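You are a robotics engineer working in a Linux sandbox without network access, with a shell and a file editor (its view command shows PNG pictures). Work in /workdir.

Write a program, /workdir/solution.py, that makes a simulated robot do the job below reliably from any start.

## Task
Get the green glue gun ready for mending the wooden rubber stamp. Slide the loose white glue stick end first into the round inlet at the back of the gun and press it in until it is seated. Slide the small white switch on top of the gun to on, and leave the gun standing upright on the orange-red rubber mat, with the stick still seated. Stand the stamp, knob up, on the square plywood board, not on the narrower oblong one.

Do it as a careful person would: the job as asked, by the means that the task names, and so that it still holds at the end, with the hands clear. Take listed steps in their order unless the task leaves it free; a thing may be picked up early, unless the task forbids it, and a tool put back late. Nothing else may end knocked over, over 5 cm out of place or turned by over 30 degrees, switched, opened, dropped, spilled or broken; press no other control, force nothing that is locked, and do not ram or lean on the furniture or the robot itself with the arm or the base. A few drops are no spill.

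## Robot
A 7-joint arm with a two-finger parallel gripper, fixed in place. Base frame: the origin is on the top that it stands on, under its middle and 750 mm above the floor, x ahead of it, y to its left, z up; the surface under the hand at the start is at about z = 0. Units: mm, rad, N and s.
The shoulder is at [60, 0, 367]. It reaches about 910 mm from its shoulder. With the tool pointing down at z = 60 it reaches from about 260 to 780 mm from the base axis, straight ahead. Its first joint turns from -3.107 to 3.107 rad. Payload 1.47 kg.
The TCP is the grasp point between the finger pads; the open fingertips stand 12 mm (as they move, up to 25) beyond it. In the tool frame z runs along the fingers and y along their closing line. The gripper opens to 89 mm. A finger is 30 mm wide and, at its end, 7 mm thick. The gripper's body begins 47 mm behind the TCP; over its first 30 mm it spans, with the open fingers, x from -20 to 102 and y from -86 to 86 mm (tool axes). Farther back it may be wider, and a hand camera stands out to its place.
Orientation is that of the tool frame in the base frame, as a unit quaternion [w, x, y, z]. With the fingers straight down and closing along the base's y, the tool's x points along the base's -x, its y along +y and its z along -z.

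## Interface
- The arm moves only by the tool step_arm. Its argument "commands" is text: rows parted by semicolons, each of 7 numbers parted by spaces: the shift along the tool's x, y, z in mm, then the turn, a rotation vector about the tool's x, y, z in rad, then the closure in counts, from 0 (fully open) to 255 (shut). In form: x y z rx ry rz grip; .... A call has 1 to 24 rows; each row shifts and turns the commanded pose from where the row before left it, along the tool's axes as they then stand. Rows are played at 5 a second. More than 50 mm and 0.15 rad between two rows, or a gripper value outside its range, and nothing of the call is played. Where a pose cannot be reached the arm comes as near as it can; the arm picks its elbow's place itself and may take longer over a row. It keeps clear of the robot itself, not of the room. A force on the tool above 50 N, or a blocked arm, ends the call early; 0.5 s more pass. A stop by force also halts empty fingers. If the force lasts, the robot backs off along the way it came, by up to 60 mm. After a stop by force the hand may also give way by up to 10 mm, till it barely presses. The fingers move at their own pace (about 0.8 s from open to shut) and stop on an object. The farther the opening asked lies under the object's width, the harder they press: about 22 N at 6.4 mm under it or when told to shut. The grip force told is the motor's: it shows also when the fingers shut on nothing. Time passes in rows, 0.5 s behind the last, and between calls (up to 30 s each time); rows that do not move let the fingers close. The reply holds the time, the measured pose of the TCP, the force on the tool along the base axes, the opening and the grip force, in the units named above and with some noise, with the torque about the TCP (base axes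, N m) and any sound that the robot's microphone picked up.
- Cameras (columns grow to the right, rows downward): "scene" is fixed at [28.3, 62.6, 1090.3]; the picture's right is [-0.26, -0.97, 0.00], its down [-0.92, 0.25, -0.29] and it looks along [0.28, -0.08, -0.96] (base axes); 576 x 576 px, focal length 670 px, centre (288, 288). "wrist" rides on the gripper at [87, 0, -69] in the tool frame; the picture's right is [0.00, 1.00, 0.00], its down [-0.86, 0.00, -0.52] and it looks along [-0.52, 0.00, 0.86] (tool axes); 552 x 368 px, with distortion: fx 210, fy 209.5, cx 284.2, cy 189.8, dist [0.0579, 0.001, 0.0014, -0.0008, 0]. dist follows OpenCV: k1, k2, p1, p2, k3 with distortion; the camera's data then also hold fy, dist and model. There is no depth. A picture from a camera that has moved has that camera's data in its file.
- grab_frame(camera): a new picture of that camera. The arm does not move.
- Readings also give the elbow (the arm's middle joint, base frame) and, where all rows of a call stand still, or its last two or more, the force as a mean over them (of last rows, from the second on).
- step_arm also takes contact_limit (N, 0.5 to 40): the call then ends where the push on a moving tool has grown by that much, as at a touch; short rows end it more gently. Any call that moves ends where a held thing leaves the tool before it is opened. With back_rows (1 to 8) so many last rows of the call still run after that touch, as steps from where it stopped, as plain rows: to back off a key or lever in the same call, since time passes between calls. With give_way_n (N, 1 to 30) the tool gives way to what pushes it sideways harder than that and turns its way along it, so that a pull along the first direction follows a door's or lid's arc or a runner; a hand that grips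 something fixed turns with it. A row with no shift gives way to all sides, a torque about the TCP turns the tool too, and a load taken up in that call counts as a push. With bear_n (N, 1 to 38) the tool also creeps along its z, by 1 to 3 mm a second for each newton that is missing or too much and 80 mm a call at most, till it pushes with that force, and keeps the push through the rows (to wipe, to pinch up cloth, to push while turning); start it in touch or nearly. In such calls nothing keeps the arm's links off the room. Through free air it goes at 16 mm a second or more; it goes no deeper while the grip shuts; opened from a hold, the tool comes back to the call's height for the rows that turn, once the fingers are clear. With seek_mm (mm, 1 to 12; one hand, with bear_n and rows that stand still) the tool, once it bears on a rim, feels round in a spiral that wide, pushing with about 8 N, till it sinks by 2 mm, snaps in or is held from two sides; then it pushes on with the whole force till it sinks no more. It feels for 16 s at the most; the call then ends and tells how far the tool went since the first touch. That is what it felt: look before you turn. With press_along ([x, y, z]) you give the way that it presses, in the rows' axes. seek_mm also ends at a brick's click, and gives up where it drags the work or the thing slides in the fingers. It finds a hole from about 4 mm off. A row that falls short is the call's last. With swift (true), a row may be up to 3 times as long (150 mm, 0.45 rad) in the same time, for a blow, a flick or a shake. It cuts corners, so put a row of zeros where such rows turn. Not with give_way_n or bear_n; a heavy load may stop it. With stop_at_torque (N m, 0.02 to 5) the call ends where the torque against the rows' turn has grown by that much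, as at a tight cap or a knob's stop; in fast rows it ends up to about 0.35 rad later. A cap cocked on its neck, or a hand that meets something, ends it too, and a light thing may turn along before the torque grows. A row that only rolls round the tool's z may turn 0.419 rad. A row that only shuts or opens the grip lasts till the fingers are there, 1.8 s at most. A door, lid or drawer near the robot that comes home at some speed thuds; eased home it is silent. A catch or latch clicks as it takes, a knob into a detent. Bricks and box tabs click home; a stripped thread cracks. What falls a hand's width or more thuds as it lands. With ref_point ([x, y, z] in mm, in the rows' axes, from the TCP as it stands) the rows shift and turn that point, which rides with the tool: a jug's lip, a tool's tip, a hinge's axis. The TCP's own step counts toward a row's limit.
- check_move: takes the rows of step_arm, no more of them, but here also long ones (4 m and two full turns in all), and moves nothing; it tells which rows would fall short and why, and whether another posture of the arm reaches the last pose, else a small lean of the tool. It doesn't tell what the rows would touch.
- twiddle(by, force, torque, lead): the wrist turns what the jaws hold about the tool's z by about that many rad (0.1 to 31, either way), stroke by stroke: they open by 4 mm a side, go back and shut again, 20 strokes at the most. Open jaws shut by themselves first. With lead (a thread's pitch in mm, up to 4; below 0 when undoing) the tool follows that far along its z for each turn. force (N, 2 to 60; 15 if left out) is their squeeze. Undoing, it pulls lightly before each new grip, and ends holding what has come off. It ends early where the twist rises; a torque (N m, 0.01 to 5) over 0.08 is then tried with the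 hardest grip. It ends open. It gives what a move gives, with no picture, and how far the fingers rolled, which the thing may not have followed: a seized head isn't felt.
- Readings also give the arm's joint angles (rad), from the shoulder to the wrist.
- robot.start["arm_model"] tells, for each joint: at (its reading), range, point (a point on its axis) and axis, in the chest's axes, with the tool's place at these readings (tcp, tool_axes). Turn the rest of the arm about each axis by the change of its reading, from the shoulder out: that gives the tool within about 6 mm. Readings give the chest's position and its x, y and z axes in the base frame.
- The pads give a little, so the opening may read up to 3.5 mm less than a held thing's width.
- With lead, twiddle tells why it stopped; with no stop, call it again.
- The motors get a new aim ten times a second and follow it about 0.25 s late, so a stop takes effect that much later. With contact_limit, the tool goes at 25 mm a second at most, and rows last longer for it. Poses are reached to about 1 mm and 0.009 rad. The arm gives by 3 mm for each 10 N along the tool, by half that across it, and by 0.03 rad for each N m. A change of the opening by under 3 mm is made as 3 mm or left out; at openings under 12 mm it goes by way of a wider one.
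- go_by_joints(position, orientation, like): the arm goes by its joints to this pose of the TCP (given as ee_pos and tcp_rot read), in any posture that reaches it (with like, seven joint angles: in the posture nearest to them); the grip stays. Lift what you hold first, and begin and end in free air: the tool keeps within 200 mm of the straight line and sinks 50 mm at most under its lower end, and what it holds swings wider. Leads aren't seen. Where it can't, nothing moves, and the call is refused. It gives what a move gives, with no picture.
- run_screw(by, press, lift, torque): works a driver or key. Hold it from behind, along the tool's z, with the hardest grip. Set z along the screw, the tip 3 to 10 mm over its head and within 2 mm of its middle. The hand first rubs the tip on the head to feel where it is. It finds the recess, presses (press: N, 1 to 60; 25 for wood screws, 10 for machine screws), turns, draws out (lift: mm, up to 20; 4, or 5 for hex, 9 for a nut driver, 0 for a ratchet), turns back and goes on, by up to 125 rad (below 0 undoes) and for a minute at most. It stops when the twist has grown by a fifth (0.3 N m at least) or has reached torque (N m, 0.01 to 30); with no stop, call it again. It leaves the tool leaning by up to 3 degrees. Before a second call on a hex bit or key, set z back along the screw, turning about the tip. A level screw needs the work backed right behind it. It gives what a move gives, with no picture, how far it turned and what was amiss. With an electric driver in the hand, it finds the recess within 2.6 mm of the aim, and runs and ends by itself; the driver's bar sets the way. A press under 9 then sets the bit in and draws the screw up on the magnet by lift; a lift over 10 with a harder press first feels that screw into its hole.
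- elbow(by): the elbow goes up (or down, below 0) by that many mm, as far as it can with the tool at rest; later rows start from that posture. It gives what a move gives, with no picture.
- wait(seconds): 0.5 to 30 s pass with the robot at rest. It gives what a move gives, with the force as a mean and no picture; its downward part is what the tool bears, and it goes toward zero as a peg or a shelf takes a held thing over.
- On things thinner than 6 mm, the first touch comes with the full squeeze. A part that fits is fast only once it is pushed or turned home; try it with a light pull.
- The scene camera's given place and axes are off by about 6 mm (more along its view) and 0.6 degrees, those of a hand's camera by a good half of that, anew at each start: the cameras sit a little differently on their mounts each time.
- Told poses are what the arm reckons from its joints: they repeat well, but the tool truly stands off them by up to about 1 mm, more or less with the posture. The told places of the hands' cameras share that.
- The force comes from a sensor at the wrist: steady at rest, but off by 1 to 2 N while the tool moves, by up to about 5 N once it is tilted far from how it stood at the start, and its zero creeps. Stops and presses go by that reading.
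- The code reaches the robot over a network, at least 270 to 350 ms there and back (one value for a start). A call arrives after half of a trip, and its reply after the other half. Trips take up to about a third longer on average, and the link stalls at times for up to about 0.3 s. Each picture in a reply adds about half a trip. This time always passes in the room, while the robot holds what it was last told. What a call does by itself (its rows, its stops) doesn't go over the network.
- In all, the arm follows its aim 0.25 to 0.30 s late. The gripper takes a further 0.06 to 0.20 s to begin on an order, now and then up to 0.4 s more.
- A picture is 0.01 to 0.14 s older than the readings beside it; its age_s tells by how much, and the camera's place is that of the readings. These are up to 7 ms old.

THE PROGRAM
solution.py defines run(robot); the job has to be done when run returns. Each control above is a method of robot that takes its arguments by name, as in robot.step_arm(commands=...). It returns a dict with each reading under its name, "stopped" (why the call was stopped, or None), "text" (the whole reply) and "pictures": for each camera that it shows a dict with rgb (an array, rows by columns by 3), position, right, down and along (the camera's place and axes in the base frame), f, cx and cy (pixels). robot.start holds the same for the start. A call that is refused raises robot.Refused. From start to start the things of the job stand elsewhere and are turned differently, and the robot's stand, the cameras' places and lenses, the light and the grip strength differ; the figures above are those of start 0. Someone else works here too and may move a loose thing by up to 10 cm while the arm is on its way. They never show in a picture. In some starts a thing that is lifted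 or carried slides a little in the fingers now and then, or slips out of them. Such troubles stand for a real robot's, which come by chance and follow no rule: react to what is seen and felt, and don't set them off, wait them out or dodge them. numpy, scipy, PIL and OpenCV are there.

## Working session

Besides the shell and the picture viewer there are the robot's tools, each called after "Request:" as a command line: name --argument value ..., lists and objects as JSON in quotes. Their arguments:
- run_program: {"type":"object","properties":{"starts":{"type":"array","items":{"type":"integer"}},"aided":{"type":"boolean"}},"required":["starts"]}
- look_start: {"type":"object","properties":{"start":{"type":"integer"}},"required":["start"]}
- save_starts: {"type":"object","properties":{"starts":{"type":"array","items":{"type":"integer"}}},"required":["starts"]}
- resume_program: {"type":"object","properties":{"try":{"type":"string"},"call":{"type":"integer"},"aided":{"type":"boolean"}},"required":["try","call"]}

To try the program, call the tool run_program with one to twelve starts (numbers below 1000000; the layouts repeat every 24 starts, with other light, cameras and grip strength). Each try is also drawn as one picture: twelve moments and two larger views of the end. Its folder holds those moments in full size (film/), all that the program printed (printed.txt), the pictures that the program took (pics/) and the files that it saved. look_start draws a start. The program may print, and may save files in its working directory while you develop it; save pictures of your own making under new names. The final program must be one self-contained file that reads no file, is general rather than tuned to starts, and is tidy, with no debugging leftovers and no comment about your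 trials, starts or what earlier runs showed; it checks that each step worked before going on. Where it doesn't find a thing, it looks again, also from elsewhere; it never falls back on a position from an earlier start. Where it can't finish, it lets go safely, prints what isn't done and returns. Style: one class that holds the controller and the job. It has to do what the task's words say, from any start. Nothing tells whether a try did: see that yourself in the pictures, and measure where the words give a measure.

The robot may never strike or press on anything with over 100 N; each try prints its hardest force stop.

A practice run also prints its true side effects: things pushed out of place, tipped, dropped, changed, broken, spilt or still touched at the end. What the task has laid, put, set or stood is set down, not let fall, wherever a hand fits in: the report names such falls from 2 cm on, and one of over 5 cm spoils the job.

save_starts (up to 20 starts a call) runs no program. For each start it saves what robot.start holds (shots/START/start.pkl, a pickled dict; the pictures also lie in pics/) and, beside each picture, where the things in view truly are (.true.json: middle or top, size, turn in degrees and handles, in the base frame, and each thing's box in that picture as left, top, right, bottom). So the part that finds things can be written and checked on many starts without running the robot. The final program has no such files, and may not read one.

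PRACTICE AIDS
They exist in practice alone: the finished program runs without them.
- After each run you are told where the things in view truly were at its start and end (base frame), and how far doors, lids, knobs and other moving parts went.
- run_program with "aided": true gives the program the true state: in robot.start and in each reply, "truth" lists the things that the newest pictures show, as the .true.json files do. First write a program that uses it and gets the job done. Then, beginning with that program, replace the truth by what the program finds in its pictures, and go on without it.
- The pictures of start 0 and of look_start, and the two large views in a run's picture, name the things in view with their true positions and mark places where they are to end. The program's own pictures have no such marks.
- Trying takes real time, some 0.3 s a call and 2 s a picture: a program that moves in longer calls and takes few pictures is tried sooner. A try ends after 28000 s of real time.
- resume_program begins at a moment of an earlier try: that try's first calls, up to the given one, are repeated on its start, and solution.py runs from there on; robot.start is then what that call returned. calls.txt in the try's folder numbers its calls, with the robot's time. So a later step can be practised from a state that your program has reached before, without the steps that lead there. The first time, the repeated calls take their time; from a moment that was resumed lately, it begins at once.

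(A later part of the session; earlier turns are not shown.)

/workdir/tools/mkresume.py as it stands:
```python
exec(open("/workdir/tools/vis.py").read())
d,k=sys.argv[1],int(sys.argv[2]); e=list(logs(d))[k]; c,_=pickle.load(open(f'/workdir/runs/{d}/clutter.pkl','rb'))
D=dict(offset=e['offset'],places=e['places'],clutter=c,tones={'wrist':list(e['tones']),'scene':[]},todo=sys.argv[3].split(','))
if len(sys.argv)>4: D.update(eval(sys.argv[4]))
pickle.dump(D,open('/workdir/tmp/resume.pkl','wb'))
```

Request:
resume_program --try "033_start10" --call 58 --aided true

```text
start 10: the program ran to its end; ended at 153 s after 47 calls; force stops 0; side effects: none; picture: runs/034_start10/film.png
truly, at the start (base frame, mm): hot melt stick middle [318.0, 78.0, 5.0], turned -135.0 degrees; glue gun inlet top [429.0, -96.0, 95.0], turned -76.0 degrees; glue gun switch middle [442.0, -130.0, 117.0], slid to 0.0 (shut 0.0, open 9.0); rubber stamp middle [187.0, 323.0, 38.0], turned 84.0 degrees; plywood coaster blank middle [436.0, 97.0, 3.0], turned 51.0 degrees; glue gun middle [422.0, -78.0, 56.0], turned 111.0 degrees; iron rest top [232.0, -204.0, 6.0], turned -134.0 degrees; dryer switch middle [647.0, 53.0, 58.0], slid to 0.0 (shut 0.0, open 9.0); glue drip tile middle [503.0, 8.0, 3.0], turned 49.0 degrees
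truly, at the end (base frame, mm): hot melt stick middle [318.0, 78.0, 5.0], turned -135.0 degrees; glue gun inlet top [429.0, -96.0, 95.0], turned -76.0 degrees; glue gun switch middle [442.0, -130.0, 117.0], slid to 0.0 (shut 0.0, open 9.0); rubber stamp middle [443.0, 99.0, 43.0], turned 49.0 degrees; plywood coaster blank middle [437.0, 97.0, 3.0], turned 51.0 degrees; glue gun middle [422.0, -78.0, 56.0], turned 111.0 degrees; iron rest top [232.0, -204.0, 6.0], turned -134.0 degrees; glue drip tile middle [503.0, 8.0, 3.0], turned 49.0 degrees; flat paste brush middle [547.0, 301.0, 87.0], turned 45.0 degrees; dryer switch middle [647.0, 53.0, 58.0], slid to 0.0 (shut 0.0, open 9.0); brush pot middle [566.0, 283.0, 40.0], turned 45.0 degrees; craft dryer middle [665.0, 71.0, 27.0], turned 45.0 degrees
truly, parts that move: glue gun switch slides from 0 (shut) to 9 (open) mm: 0 at the start, 0 to 0 on the way, 0 at the end; dryer switch slides from 0 (shut) to 9 (open) mm: 0 at the start, 0 to 0 on the way, 0 at the end; glue pump slides from 0 (shut) to 13 (open) mm: -0 at the start, -0 to -0 on the way, -0 at the end; glue gun trigger slides from 0 (shut) to 13 (open) mm: -0 at the start, -0 to -0 on the way, -0 at the end
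{'seat the glue stick': False, 'switch the gun on': False, 'stand the gun on the mat': False, 'stand the stamp on the board': np.True_}
```

```bash
cd /workdir && cut -c1-200 runs/034_start10/dev.txt | head -40; python3 tools/mkresume.py 033_start4 10 stand_stamp
```

```text
[86] > stand_stamp
[89]   see #0 board True q=0.86 shift 0.2 err [ 0.5 -0.8  0.5]
[100]   see_stamp #3 True stamp [0.73, 0.57, 0.78] [395.1  59.8   0.8   0. ] [398.0, 61.0, 43.0] 9
[100]   plan the stamp checks 1 cost 3.6
[108]   see #4 stamp True q=0.58 shift 3.2 err [-0.   2.1 -4.1]
[116]   picked stamp 27.1 [396.5  62.7  79.4] polar [1.1 0.  0. ] j [ 0.2  0.2 -0.   2.7  0.1  0.2 -1.1]
[116]   plan the way to the board checks 1 cost 23.9 lift 24.0 24.0 turn 11.1 from [396.6  62.6] mid [417.7  79. ] to [438.   96.9]
[122]   inhand #5 stamp [-1.3  2.2 36.2] tilt 9 op 27.1
[122]   see #5 board True q=0.81 shift 3.0 err [ 0.3  2.1 -0.3]
[131] > stand_stamp
[135]   see #6 board True q=1.00 shift 2.3 err [ 0.6 -0.1  0.3]
[146]   see_stamp #9 True stamp top [0.87, 0.77, 0.61] [442.9  97.7   0.9   5. ] [443.0, 99.0, 43.0] 0
[146] > recover
[146]   unwind [ 0.2 -0.   0.1  2.3  0.   0.9 -0. ]
!!! {'seat the glue stick': False, 'switch the gun on': False, 'stand the gun on the mat': False, 'stand the stamp on the board': np.True_}
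[153] real 69.4
```

Request:
resume_program --try "033_start4" --call 48 --aided true

```text
start 4: the program ran to its end; ended at 138 s after 54 calls; force stops 0; side effects: none; picture: runs/035_start4/film.png
truly, at the start (base frame, mm): hot melt stick middle [318.0, 78.0, 5.0], turned -135.0 degrees; glue gun inlet top [431.0, -173.0, 95.0], turned -166.0 degrees; glue gun switch middle [397.0, -185.0, 117.0], slid to 0.0 (shut 0.0, open 9.0); rubber stamp middle [194.0, 148.0, 38.0], turned -145.0 degrees; plywood coaster blank middle [198.0, 325.0, 3.0], turned 9.0 degrees; glue gun middle [448.0, -166.0, 56.0], turned 19.0 degrees; glue drip tile middle [503.0, 8.0, 3.0], turned 49.0 degrees; dryer switch middle [647.0, 53.0, 58.0], slid to 0.0 (shut 0.0, open 9.0); craft dryer middle [665.0, 71.0, 27.0], turned 45.0 degrees
truly, at the end (base frame, mm): hot melt stick middle [318.0, 78.0, 5.0], turned -135.0 degrees; glue gun inlet top [431.0, -173.0, 95.0], turned -166.0 degrees; glue gun switch middle [397.0, -185.0, 117.0], slid to 0.0 (shut 0.0, open 9.0); rubber stamp middle [198.0, 325.0, 43.0], turned -124.0 degrees; plywood coaster blank middle [198.0, 325.0, 3.0], turned 9.0 degrees; glue gun middle [448.0, -166.0, 56.0], turned 19.0 degrees; iron rest top [156.0, -227.0, 6.0], turned 122.0 degrees; blank gift card middle [332.0, 403.0, 0.0], its own corners [[324.0, 329.0, 0.0], [400.0, 431.0, 0.0], [340.0, 477.0, 0.0], [263.0, 375.0, 0.0]], 100% lying open; grey mug middle [-93.0, 384.0, 51.0], turned 71.0 degrees; ribbon reel middle [-57.0, 240.0, 8.0], turned 5.0 degrees; scrap bowl middle [354.0, 566.0, 26.0], turned 45.0 degrees; flat paste brush middle [547.0, 301.0, 87.0], turned 45.0 degrees; plywood offcut middle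 [470.0, 399.0, 2.0], turned 131.0 degrees
truly, parts that move: glue gun switch slides from 0 (shut) to 9 (open) mm: 0 at the start, 0 to 0 on the way, 0 at the end; dryer switch slides from 0 (shut) to 9 (open) mm: 0 at the start, 0 to 0 on the way, 0 at the end; glue pump slides from 0 (shut) to 13 (open) mm: -0 at the start, -0 to -0 on the way, -0 at the end
{'seat the glue stick': False, 'switch the gun on': False, 'stand the gun on the mat': False, 'stand the stamp on the board': np.True_}
```

```bash
cd /workdir && cut -c1-200 runs/035_start4/dev.txt | head -40
```

```text
[68]    reply [207.8 194.8 153.9] F [-1.0, -0.1, -0.4] op 49.9 None ["out of reach, approached as far as the arm can: row 2 (row 2: the arm would meet the robot's body; short by 25.0 mm and 0.0 rad)"]
[68] > stand_stamp
[68]   unwind [ 0.9 -0.5 -0.2  3.2 -2.2  0.2  2.6]
[75]   see #0 board True q=1.00 shift 0.2 err [ 0.6  1.6 -0.4]
[86]   see_stamp #3 True stamp [0.96, 0.89, 0.98] [246.3 221.9   0.7   0. ] [246.0, 221.0, 38.0] 0
[86]   plan the stamp checks 1 cost 0.0
[92]   see #4 stamp True q=0.95 shift 0.3 err [-0.5 -0.6 -0.3]
[101]   picked stamp 27.1 [245.8 221.4  79.4] polar [0. 0. 0.] j [ 0.8  0.1  0.   2.9  0.   0.2 -0. ]
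[101]   plan the way to the board checks 1 cost 12.3 lift 24.0 24.0 turn 17.0 from [246.  221.8] mid [228.2 274.7] to [198.4 326.7]
[110]   inhand #5 stamp [-1.1 -0.1 40.6] tilt 0 op 27.1
[110]   see #5 board True q=0.81 shift 0.7 err [ 0.2  1.1 -0.5]
[114]    reply [198.  326.3  84.2] F [-0.1, 0.6, 0.8] op 27.1 stopped in row 6: the force on the tool changed by as much as was aske []
[119] > stand_stamp
[121]   see #6 board True q=0.98 shift 0.6 err [ 0.4  1.7 -0.2]
[132]   see_stamp #9 True stamp top [0.93, 0.83, 0.94] [197.1 326.9   1.    5. ] [198.0, 325.0, 43.0] 0
[132] > recover
[132]   unwind [ 0.9 -0.1  0.2  2.4  0.   0.9 -0. ]
!!! {'seat the glue stick': False, 'switch the gun on': False, 'stand the gun on the mat': False, 'stand the stamp on the board': np.True_}
[138] real 79.6
```

```bash
cd /workdir && cp tmp/tip_solution.py solution.py
```

```text
(no output)
```

Request:
run_program --starts '[0,2,6,9,10,14]' --aided true

```text
start 0: the program ran to its end; ended at 175 s after 111 calls; force stops 0; side effects: none; picture: runs/036_start0/film.png
truly, at the start (base frame, mm): hot melt stick middle [318.0, 78.0, 5.0], turned -135.0 degrees; glue gun inlet top [472.0, -164.0, 95.0], turned 120.0 degrees; glue gun switch middle [507.0, -173.0, 117.0], slid to 0.0 (shut 0.0, open 9.0); rubber stamp middle [154.0, 327.0, 38.0], turned 56.0 degrees; plywood coaster blank middle [479.0, 204.0, 3.0], turned 72.0 degrees; glue gun middle [454.0, -159.0, 56.0], turned 165.0 degrees; iron rest top [187.0, -189.0, 6.0], turned 43.0 degrees; glue drip tile middle [503.0, 8.0, 3.0], turned 49.0 degrees; dryer switch middle [647.0, 53.0, 58.0], slid to 0.0 (shut 0.0, open 9.0); craft dryer middle [665.0, 71.0, 27.0], turned 45.0 degrees; flat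 paste brush middle [547.0, 301.0, 87.0], turned 45.0 degrees
truly, at the end (base frame, mm): hot melt stick middle [318.0, 78.0, 5.0], turned -135.0 degrees; glue gun inlet top [472.0, -164.0, 95.0], turned 120.0 degrees; glue gun switch middle [507.0, -173.0, 117.0], slid to 0.0 (shut 0.0, open 9.0); rubber stamp middle [476.0, 203.0, 43.0], turned -18.0 degrees; plywood coaster blank middle [479.0, 204.0, 3.0], turned 72.0 degrees; glue gun middle [454.0, -159.0, 56.0], turned 165.0 degrees; iron rest top [187.0, -189.0, 6.0], turned 43.0 degrees; flat paste brush middle [547.0, 301.0, 87.0], turned 45.0 degrees; brush pot middle [566.0, 283.0, 40.0], turned 45.0 degrees; glue drip tile middle [503.0, 8.0, 3.0], turned 49.0 degrees; dryer switch middle [647.0, 53.0, 58.0], slid to 0.0 (shut 0.0, open 9.0); glue pump middle [698.0, 335.0, 166.0], slid to -0.0 (shut 0.0, open 13.0); blank gift card middle [332.0, 403.0, 0.0], its own corners [[324.0, 329.0, 0.0], [400.0, 431.0, 0.0], [340.0, 477.0, 0.0], [263.0, 375.0, 0.0]], 100% lying open; plywood offcut middle [470.0, 399.0, 2.0], turned 131.0 degrees; craft dryer middle [665.0, 71.0, 27.0], turned 45.0 degrees; glue gun trigger middle [465.0, -162.0, 56.0], slid to -0.0 (shut 0.0, open 13.0)
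truly, parts that move: glue gun switch slides from 0 (shut) to 9 (open) mm: 0 at the start, 0 to 0 on the way, 0 at the end; dryer switch slides from 0 (shut) to 9 (open) mm: 0 at the start, 0 to 0 on the way, 0 at the end; glue pump slides from 0 (shut) to 13 (open) mm: -0 at the start, -0 to -0 on the way, -0 at the end; glue gun trigger slides from 0 (shut) to 13 (open) mm: -0 at the start, -0 to -0 on the way, -0 at the end
[80] TIP at [310.1 249.9 103. ] 0.5 3
Setback: the stamp has slipped out of the fingers.
True

start 2: the program ran to its end; ended at 193 s after 131 calls; force stops 0; side effects: none; picture: runs/036_start2/film.png
truly, at the start (base frame, mm): hot melt stick middle [283.0, 42.0, 5.0], turned -135.0 degrees; glue gun inlet top [391.0, -129.0, 95.0], turned 22.0 degrees; glue gun switch middle [425.0, -116.0, 117.0], slid to 0.0 (shut 0.0, open 9.0); rubber stamp middle [219.0, 246.0, 38.0], turned 1.0 degrees; plywood coaster blank middle [422.0, 149.0, 3.0], turned -93.0 degrees; glue gun middle [374.0, -137.0, 56.0], turned -159.0 degrees; iron rest top [112.0, -226.0, 6.0], turned 143.0 degrees
truly, at the end (base frame, mm): hot melt stick middle [283.0, 42.0, 5.0], turned -135.0 degrees; glue gun inlet top [391.0, -129.0, 95.0], turned 22.0 degrees; glue gun switch middle [425.0, -116.0, 117.0], slid to 0.0 (shut 0.0, open 9.0); rubber stamp middle [420.0, 150.0, 43.0], turned -41.0 degrees; plywood coaster blank middle [422.0, 149.0, 3.0], turned -93.0 degrees; glue gun middle [374.0, -137.0, 56.0], turned -159.0 degrees; iron rest top [112.0, -226.0, 6.0], turned 143.0 degrees; flat paste brush middle [512.0, 266.0, 87.0], turned 45.0 degrees; brush pot middle [530.0, 247.0, 40.0], turned 45.0 degrees; dryer switch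 middle [612.0, 18.0, 58.0], slid to 0.0 (shut 0.0, open 9.0); glue drip tile middle [468.0, -27.0, 3.0], turned 49.0 degrees; glue gun trigger middle [384.0, -132.0, 56.0], slid to -0.0 (shut 0.0, open 13.0); craft dryer middle [629.0, 35.0, 27.0], turned 45.0 degrees; plywood offcut middle [435.0, 364.0, 2.0], turned 131.0 degrees; blank gift card middle [296.0, 368.0, 0.0], its own corners [[289.0, 294.0, 0.0], [365.0, 395.0, 0.0], [304.0, 441.0, 0.0], [228.0, 340.0, 0.0]], 100% lying open
truly, parts that move: glue gun switch slides from 0 (shut) to 9 (open) mm: 0 at the start, 0 to 0 on the way, 0 at the end; glue gun trigger slides from 0 (shut) to 13 (open) mm: -0 at the start, -0 to -0 on the way, -0 at the end; dryer switch slides from 0 (shut) to 9 (open) mm: 0 at the start, 0 to 0 on the way, 0 at the end
[69] TIP at [285.9 234.5 103.5] 0.3 1
Setback: the stamp has slipped out of the fingers.
Setback: the stamp has slipped out of the fingers.
True

start 6: the program ran to its end; ended at 260 s after 184 calls; force stops 0; side effects: stamp tipped; stamp was not pressed home; picture: runs/036_start6/film.png
truly, at the start (base frame, mm): hot melt stick middle [177.0, -205.0, 5.0], turned -135.0 degrees; glue gun inlet top [276.0, -434.0, 95.0], turned -137.0 degrees; glue gun switch middle [251.0, -461.0, 117.0], slid to 0.0 (shut 0.0, open 9.0); rubber stamp middle [318.0, 31.0, 38.0], turned 95.0 degrees; plywood coaster blank middle [488.0, -96.0, 3.0], turned -81.0 degrees; glue gun middle [288.0, -420.0, 56.0], turned 47.0 degrees; iron rest top [-12.0, -470.0, 6.0], turned -18.0 degrees; silicone iron rest middle [-12.0, -470.0, 3.0], turned -18.0 degrees; glue drip tile middle [362.0, -274.0, 3.0], turned 49.0 degrees
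truly, at the end (base frame, mm): hot melt stick middle [177.0, -205.0, 5.0], turned -135.0 degrees; glue gun inlet top [276.0, -434.0, 95.0], turned -137.0 degrees; glue gun switch middle [251.0, -461.0, 117.0], slid to 0.0 (shut 0.0, open 9.0); rubber stamp middle [575.0, -84.0, 16.0], turned 83.0 degrees; plywood coaster blank middle [487.0, -97.0, 3.0], turned -81.0 degrees; glue gun middle [288.0, -420.0, 56.0], turned 47.0 degrees; iron rest top [-12.0, -470.0, 6.0], turned -18.0 degrees; glue pump middle [556.0, 52.0, 166.0], slid to -0.0 (shut 0.0, open 13.0); flat paste brush middle [406.0, 18.0, 87.0], turned 45.0 degrees; brush pot middle [424.0, 0.0, 40.0], turned 45.0 degrees; glue pump bottle middle [566.0, 42.0, 67.0], turned -135.0 degrees; dryer switch middle [506.0, -230.0, 58.0], slid to 0.0 (shut 0.0, open 9.0); craft dryer middle [523.0, -212.0, 27.0], turned 45.0 degrees; plywood offcut middle [329.0, 117.0, 2.0], turned 131.0 degrees; glue drip tile middle [362.0, -274.0, 3.0], turned 49.0 degrees; blank gift card middle [190.0, 120.0, 0.0], its own corners [[182.0, 47.0, 0.0], [259.0, 148.0, 0.0], [198.0, 194.0, 0.0], [122.0, 92.0, 0.0]], 100% lying open
truly, parts that move: glue gun switch slides from 0 (shut) to 9 (open) mm: 0 at the start, 0 to 0 on the way, 0 at the end; dryer switch slides from 0 (shut) to 9 (open) mm: 0 at the start, 0 to 0 on the way, 0 at the end; glue pump slides from 0 (shut) to 13 (open) mm: -0 at the start, -0 to -0 on the way, -0 at the end; glue gun trigger slides from 0 (shut) to 13 (open) mm: -0 at the start, -0 to -0 on the way, -0 at the end; ink pad lid turns from 0 (shut) to 180 (open) degrees: 180 at the start, 180 to 180 on the way, 180 at the end; shavings drawer slides from 0 (shut) to 50 (open) mm: 0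 at the start, 0 to 0 on the way, 0 at the end; sharpener crank turns from -7200 (shut) to 7200 (open) degrees: 90 at the start, 90 to 90 on the way, 90 at the end
[88] TIP at [487.8 -95.6 102.8] 1.0 1
Setback: the stamp has slipped out of the fingers.
[119]   see_stamp #16 True stamp on its side [0.86, 0.89, 0.93] [576.2 -84.3   6.2   0. ] [575.0, -84.0, 16.0] 94
Setback: the arm stopped short: out of reach.
[150]   see_stamp #20 True stamp on its side [0.84, 0.85, 0.83] [576.6 -83.8   6.1   0. ] [575.0, -84.0, 16.0] 94
Setback: the arm stopped short: out of reach.
[181]   see_stamp #24 True stamp on its side [0.81, 0.85, 0.84] [576.3 -84.    6.1   0. ] [575.0, -84.0, 16.0] 94
Setback: the arm stopped short: out of reach.
[211]   see_stamp #28 True stamp on its side [0.84, 0.84, 0.84] [576.4 -83.9   6.1   0. ] [575.0, -84.0, 16.0] 94
Setback: the arm stopped short: out of reach.
[242]   see_stamp #32 True stamp on its side [0.84, 0.86, 0.84] [576.2 -84.1   6.1   0. ] [575.0, -84.0, 16.0] 94
Setback: the arm stopped short: out of reach.
False

start 9: the program ran to its end; ended at 172 s after 125 calls; force stops 0; side effects: none; picture: runs/036_start9/film.png
truly, at the start (base frame, mm): hot melt stick middle [270.0, -120.0, 5.0], turned -90.0 degrees; glue gun inlet top [409.0, -214.0, 95.0], turned -20.0 degrees; glue gun switch middle [444.0, -224.0, 117.0], slid to 0.0 (shut 0.0, open 9.0); rubber stamp middle [74.0, -223.0, 38.0], turned 151.0 degrees; plywood coaster blank middle [258.0, -8.0, 3.0], turned 12.0 degrees; glue gun middle [391.0, -209.0, 56.0], turned 163.0 degrees; iron rest top [332.0, -414.0, 6.0], turned 63.0 degrees; silicone iron rest middle [332.0, -414.0, 3.0], turned 63.0 degrees
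truly, at the end (base frame, mm): hot melt stick middle [270.0, -120.0, 5.0], turned -90.0 degrees; glue gun inlet top [409.0, -214.0, 95.0], turned -20.0 degrees; glue gun switch middle [444.0, -224.0, 117.0], slid to 0.0 (shut 0.0, open 9.0); rubber stamp middle [258.0, -7.0, 43.0], turned -114.0 degrees; plywood coaster blank middle [258.0, -8.0, 3.0], turned 12.0 degrees; glue gun middle [391.0, -209.0, 56.0], turned 163.0 degrees; iron rest top [332.0, -414.0, 6.0], turned 63.0 degrees; dryer switch middle [520.0, 95.0, 58.0], slid to 0.0 (shut 0.0, open 9.0); glue drip tile middle [450.0, -38.0, 3.0], turned 94.0 degrees; glue gun trigger middle [402.0, -212.0, 56.0], slid to -0.0 (shut 0.0, open 13.0); craft dryer middle [520.0, 120.0, 27.0], turned 90.0 degrees; flat paste brush middle [274.0, 200.0, 87.0], turned 90.0 degrees; glue pump middle [356.0, 330.0, 166.0], slid to -0.0 (shut 0.0, open 13.0); brush pot middle [300.0, 200.0, 40.0], turned 90.0 degrees; glue pump bottle middle [370.0, 330.0, 67.0], turned -90.0 degrees
truly, parts that move: glue gun switch slides from 0 (shut) to 9 (open) mm: 0 at the start, 0 to 0 on the way, 0 at the end; glue gun trigger slides from 0 (shut) to 13 (open) mm: -0 at the start, -0 to -0 on the way, -0 at the end; dryer switch slides from 0 (shut) to 9 (open) mm: 0 at the start, 0 to 0 on the way, 0 at the end; glue pump slides from 0 (shut) to 13 (open) mm: -0 at the start, -0 to -0 on the way, -0 at the end
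[90] TIP at [262.5  -6.8 102.7] 1.0 3
Setback: the arm stopped short: out of reach.
True

start 10: the program ran to its end; ended at 221 s after 148 calls; force stops 0; side effects: none; picture: runs/036_start10/film.png
truly, at the start (base frame, mm): hot melt stick middle [318.0, 78.0, 5.0], turned -135.0 degrees; glue gun inlet top [429.0, -96.0, 95.0], turned -76.0 degrees; glue gun switch middle [442.0, -130.0, 117.0], slid to 0.0 (shut 0.0, open 9.0); rubber stamp middle [187.0, 323.0, 38.0], turned 84.0 degrees; plywood coaster blank middle [436.0, 97.0, 3.0], turned 51.0 degrees; glue gun middle [422.0, -78.0, 56.0], turned 111.0 degrees; iron rest top [232.0, -204.0, 6.0], turned -134.0 degrees; dryer switch middle [647.0, 53.0, 58.0], slid to 0.0 (shut 0.0, open 9.0); glue drip tile middle [503.0, 8.0, 3.0], turned 49.0 degrees
truly, at the end (base frame, mm): hot melt stick middle [318.0, 78.0, 5.0], turned -135.0 degrees; glue gun inlet top [429.0, -96.0, 95.0], turned -76.0 degrees; glue gun switch middle [442.0, -130.0, 117.0], slid to 0.0 (shut 0.0, open 9.0); rubber stamp middle [437.0, 97.0, 43.0], turned 20.0 degrees; plywood coaster blank middle [436.0, 97.0, 3.0], turned 51.0 degrees; glue gun middle [422.0, -78.0, 56.0], turned 111.0 degrees; iron rest top [232.0, -204.0, 6.0], turned -134.0 degrees; glue drip tile middle [503.0, 8.0, 3.0], turned 49.0 degrees; flat paste brush middle [547.0, 301.0, 87.0], turned 45.0 degrees; dryer switch middle [647.0, 53.0, 58.0], slid to 0.0 (shut 0.0, open 9.0); brush pot middle [566.0, 283.0, 40.0], turned 45.0 degrees; craft dryer middle [665.0, 71.0, 27.0], turned 45.0 degrees
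truly, parts that move: glue gun switch slides from 0 (shut) to 9 (open) mm: 0 at the start, 0 to 0 on the way, 0 at the end; dryer switch slides from 0 (shut) to 9 (open) mm: 0 at the start, 0 to 0 on the way, 0 at the end; glue gun trigger slides from 0 (shut) to 13 (open) mm: -0 at the start, -0 to -0 on the way, -0 at the end; glue pump slides from 0 (shut) to 13 (open) mm: -0 at the start, -0 to -0 on the way, -0 at the end
[70] TIP at [264.5 266.8 102.4] 0.3 2
Setback: the stamp has slipped out of the fingers.
[103]   see_stamp #16 False stamp [0.97, 0.92, 0.31] [259.1 253.    1.2   0. ] [287.0, 312.0, 38.0] 0
True

start 14: the program ran to its end; ended at 102 s after 74 calls; force stops 0; side effects: none; picture: runs/036_start14/film.png
truly, at the start (base frame, mm): hot melt stick middle [170.0, 280.0, 5.0], turned -90.0 degrees; glue gun inlet top [370.0, 199.0, 95.0], turned -75.0 degrees; glue gun switch middle [381.0, 164.0, 117.0], slid to 0.0 (shut 0.0, open 9.0); rubber stamp middle [194.0, 336.0, 38.0], turned -16.0 degrees; plywood coaster blank middle [174.0, 420.0, 3.0], turned 175.0 degrees; glue gun middle [364.0, 217.0, 56.0], turned 107.0 degrees; iron rest top [373.0, 1.0, 6.0], turned -112.0 degrees; dryer switch middle [420.0, 495.0, 58.0], slid to 0.0 (shut 0.0, open 9.0); craft dryer middle [420.0, 520.0, 27.0], turned 90.0 degrees; glue drip tile middle [350.0, 362.0, 3.0], turned 94.0 degrees
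truly, at the end (base frame, mm): hot melt stick middle [170.0, 280.0, 5.0], turned -90.0 degrees; glue gun inlet top [370.0, 199.0, 95.0], turned -75.0 degrees; glue gun switch middle [381.0, 164.0, 117.0], slid to 0.0 (shut 0.0, open 9.0); rubber stamp middle [182.0, 448.0, 43.0], turned -11.0 degrees; plywood coaster blank middle [174.0, 420.0, 3.0], turned 175.0 degrees; glue gun middle [364.0, 217.0, 56.0], turned 107.0 degrees; iron rest top [373.0, 1.0, 6.0], turned -112.0 degrees; flat paste brush middle [174.0, 600.0, 87.0], turned 90.0 degrees; glue gun trigger middle [368.0, 206.0, 56.0], slid to -0.0 (shut 0.0, open 13.0); glue drip tile middle [350.0, 362.0, 3.0], turned 94.0 degrees; brush pot middle [200.0, 600.0, 40.0], turned 90.0 degrees; dryer switch middle [420.0, 495.0, 58.0], slid to 0.0 (shut 0.0, open 9.0); blank gift card middle [-51.0, 520.0, 0.0], its own corners [[-4.0, 462.0, 0.0], [-22.0, 588.0, 0.0], [-97.0, 577.0, 0.0], [-79.0, 451.0, 0.0]], 100% lying open; craft dryer middle [420.0, 520.0, 27.0], turned 90.0 degrees; plywood offcut middle [50.0, 615.0, 2.0], turned 176.0 degrees
truly, parts that move: glue gun switch slides from 0 (shut) to 9 (open) mm: 0 at the start, 0 to 0 on the way, 0 at the end; dryer switch slides from 0 (shut) to 9 (open) mm: 0 at the start, 0 to 0 on the way, 0 at the end; glue gun trigger slides from 0 (shut) to 13 (open) mm: -0 at the start, -0 to -0 on the way, -0 at the end
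[68] TIP at [174.8 422.  103. ] 1.0 1
Setback: the stamp has slipped out of the fingers.
True
```

```bash
cd /workdir; cat runs/036_start6/dev.txt | cut -c1-220 | tail -80; wc -l src/*.py
```

```text
[1]   unwind [-1.4 -0.2  0.1  2.1  0.   1.3  1.9]
[25] survey offset [ 3.7  0.1 -5.9] gun [-0.2 -0.5 -0.4] mat [ 2.3 -1.4  0.1] board [ 0.2 -1.1  0. ] stick [-1.1  0.3 -0.2] stamp [ 1.7  0.2 -0.4]
[25] > stand_stamp
[37]   see #8 board True q=1.00 shift 1.1 err [-0.2 -0.1  0.3]
[49]   see_stamp #11 True stamp [0.98, 0.93, 0.63] [318.   31.7   1.7   0. ] [318.0, 31.0, 38.0] 0
[49]   plan the stamp checks 1 cost 33.4
[60]   see #12 stamp True q=0.73 shift 3.1 err [-1.9  1.7  0.1]
[68]   picked stamp 27.3 [316.7  28.7  79.1] polar [-2.4  0.  -0. ] j [-0.6  0.1  0.6  3.  -0.3  0.1  2.6]
[68]   plan the way to the board checks 1 cost 36.9 lift 24.0 24.0 turn -19.6 from [316.5  29. ] mid [354.8 -91.5] to [487.9 -95.9]
[88] TIP at [487.8 -95.6 102.8] 1.0 1
!!! Setback: the stamp has slipped out of the fingers.
[98] > recover
[98]   unwind [ 0.3  0.4 -0.6  2.9 -0.2 -0.9  2.7]
[104] > stand_stamp
[107]   see #13 board True q=0.74 shift 0.8 err [-0.4  0.5  0.3]
[119]   see_stamp #16 True stamp on its side [0.86, 0.89, 0.93] [576.2 -84.3   6.2   0. ] [575.0, -84.0, 16.0] 94
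[119] > right_stamp
[119]   plan the fallen stamp checks 1 cost -13.0
[125]   unwind [-0.2  0.1  0.   2.1 -0.   0.9  0. ]
[130]    reply [640.8 -91.4 240.2] F [-0.1, 0.9, -1.3] op 50.0 None ['out of reach, approached as far as the arm can: row 5 (row 5: the arm is stretched; short by 17.0 mm and 0.052 rad)']
!!! Setback: the arm stopped short: out of reach.
[130] > recover
[130]   unwind [-0.2  1.2  0.   0.4 -0.   2.  -0. ]
[135] > stand_stamp
[138]   see #17 board True q=0.75 shift 0.4 err [-0.6  0.2  0.2]
[150]   see_stamp #20 True stamp on its side [0.84, 0.85, 0.83] [576.6 -83.8   6.1   0. ] [575.0, -84.0, 16.0] 94
[150] > right_stamp
[150]   plan the fallen stamp checks 1 cost -13.0
[155]   unwind [-0.1  0.4 -0.   1.7  0.   1.  -0. ]
[161]    reply [639.5 -92.5 241.9] F [0.0, 0.9, -1.3] op 50.0 None ['out of reach, approached as far as the arm can: row 5 (row 5: the arm is stretched; short by 18.0 mm and 0.07 rad)']
!!! Setback: the arm stopped short: out of reach.
[161] > recover
[161]   unwind [-0.2  1.1 -0.   0.5  0.   2.  -0. ]
[166] > stand_stamp
[169]   see #21 board True q=0.75 shift 0.6 err [-0.4  0.7  0.4]
[181]   see_stamp #24 True stamp on its side [0.81, 0.85, 0.84] [576.3 -84.    6.1   0. ] [575.0, -84.0, 16.0] 94
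[181] > right_stamp
[181]   plan the fallen stamp checks 1 cost -13.0
[186]   unwind [-0.1  0.4 -0.   1.7  0.   1.  -0. ]
[192]    reply [639.7 -93.2 240.3] F [0.0, 1.1, -2.7] op 50.0 None ['out of reach, approached as far as the arm can: row 5 (row 5: the arm is stretched; short by 17.0 mm and 0.052 rad)']
!!! Setback: the arm stopped short: out of reach.
[192] > recover
[192]   unwind [-0.1  1.2 -0.   0.4  0.   2.  -0. ]
[197] > stand_stamp
[199]   see #25 board True q=0.75 shift 0.5 err [-0.4  0.2  0.5]
[211]   see_stamp #28 True stamp on its side [0.84, 0.84, 0.84] [576.4 -83.9   6.1   0. ] [575.0, -84.0, 16.0] 94
[211] > right_stamp
[211]   plan the fallen stamp checks 1 cost -13.0
[216]   unwind [-0.1  0.4 -0.   1.7  0.   1.  -0. ]
[222]    reply [639.7 -92.5 240.5] F [-0.2, 0.9, -1.4] op 50.0 None ['out of reach, approached as far as the arm can: row 5 (row 5: the arm is stretched; short by 18.0 mm and 0.07 rad)']
!!! Setback: the arm stopped short: out of reach.
[222] > recover
[222]   unwind [-0.1  1.2 -0.   0.5  0.   2.  -0. ]
[226] > stand_stamp
[229]   see #29 board True q=0.75 shift 0.1 err [-0.4  0.3  0.2]
[242]   see_stamp #32 True stamp on its side [0.84, 0.86, 0.84] [576.2 -84.1   6.1   0. ] [575.0, -84.0, 16.0] 94
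[242] > right_stamp
[242]   plan the fallen stamp checks 1 cost -13.0
[247]   unwind [-0.1  0.4 -0.   1.7  0.   1.  -0. ]
[252]    reply [639.1 -93.  240.1] F [0.5, 0.6, -1.5] op 50.0 None ['out of reach, approached as far as the arm can: row 5 (row 5: the arm is stretched; short by 17.0 mm and 0.052 rad)']
!!! Setback: the arm stopped short: out of reach.
[252] > recover
[252]   unwind [-0.2  1.2 -0.   0.4  0.   2.  -0. ]
[257] > recover
[257]   unwind [-0.1 -0.7 -0.   2.7 -0.   0.8  0. ]
!!! False
   87 src/a_geometry.py
  302 src/b_vision.py
  152 src/c_plan.py
  112 src/collect.py
  641 src/d_job.py
   96 src/z_dev.py
 1390 total
```

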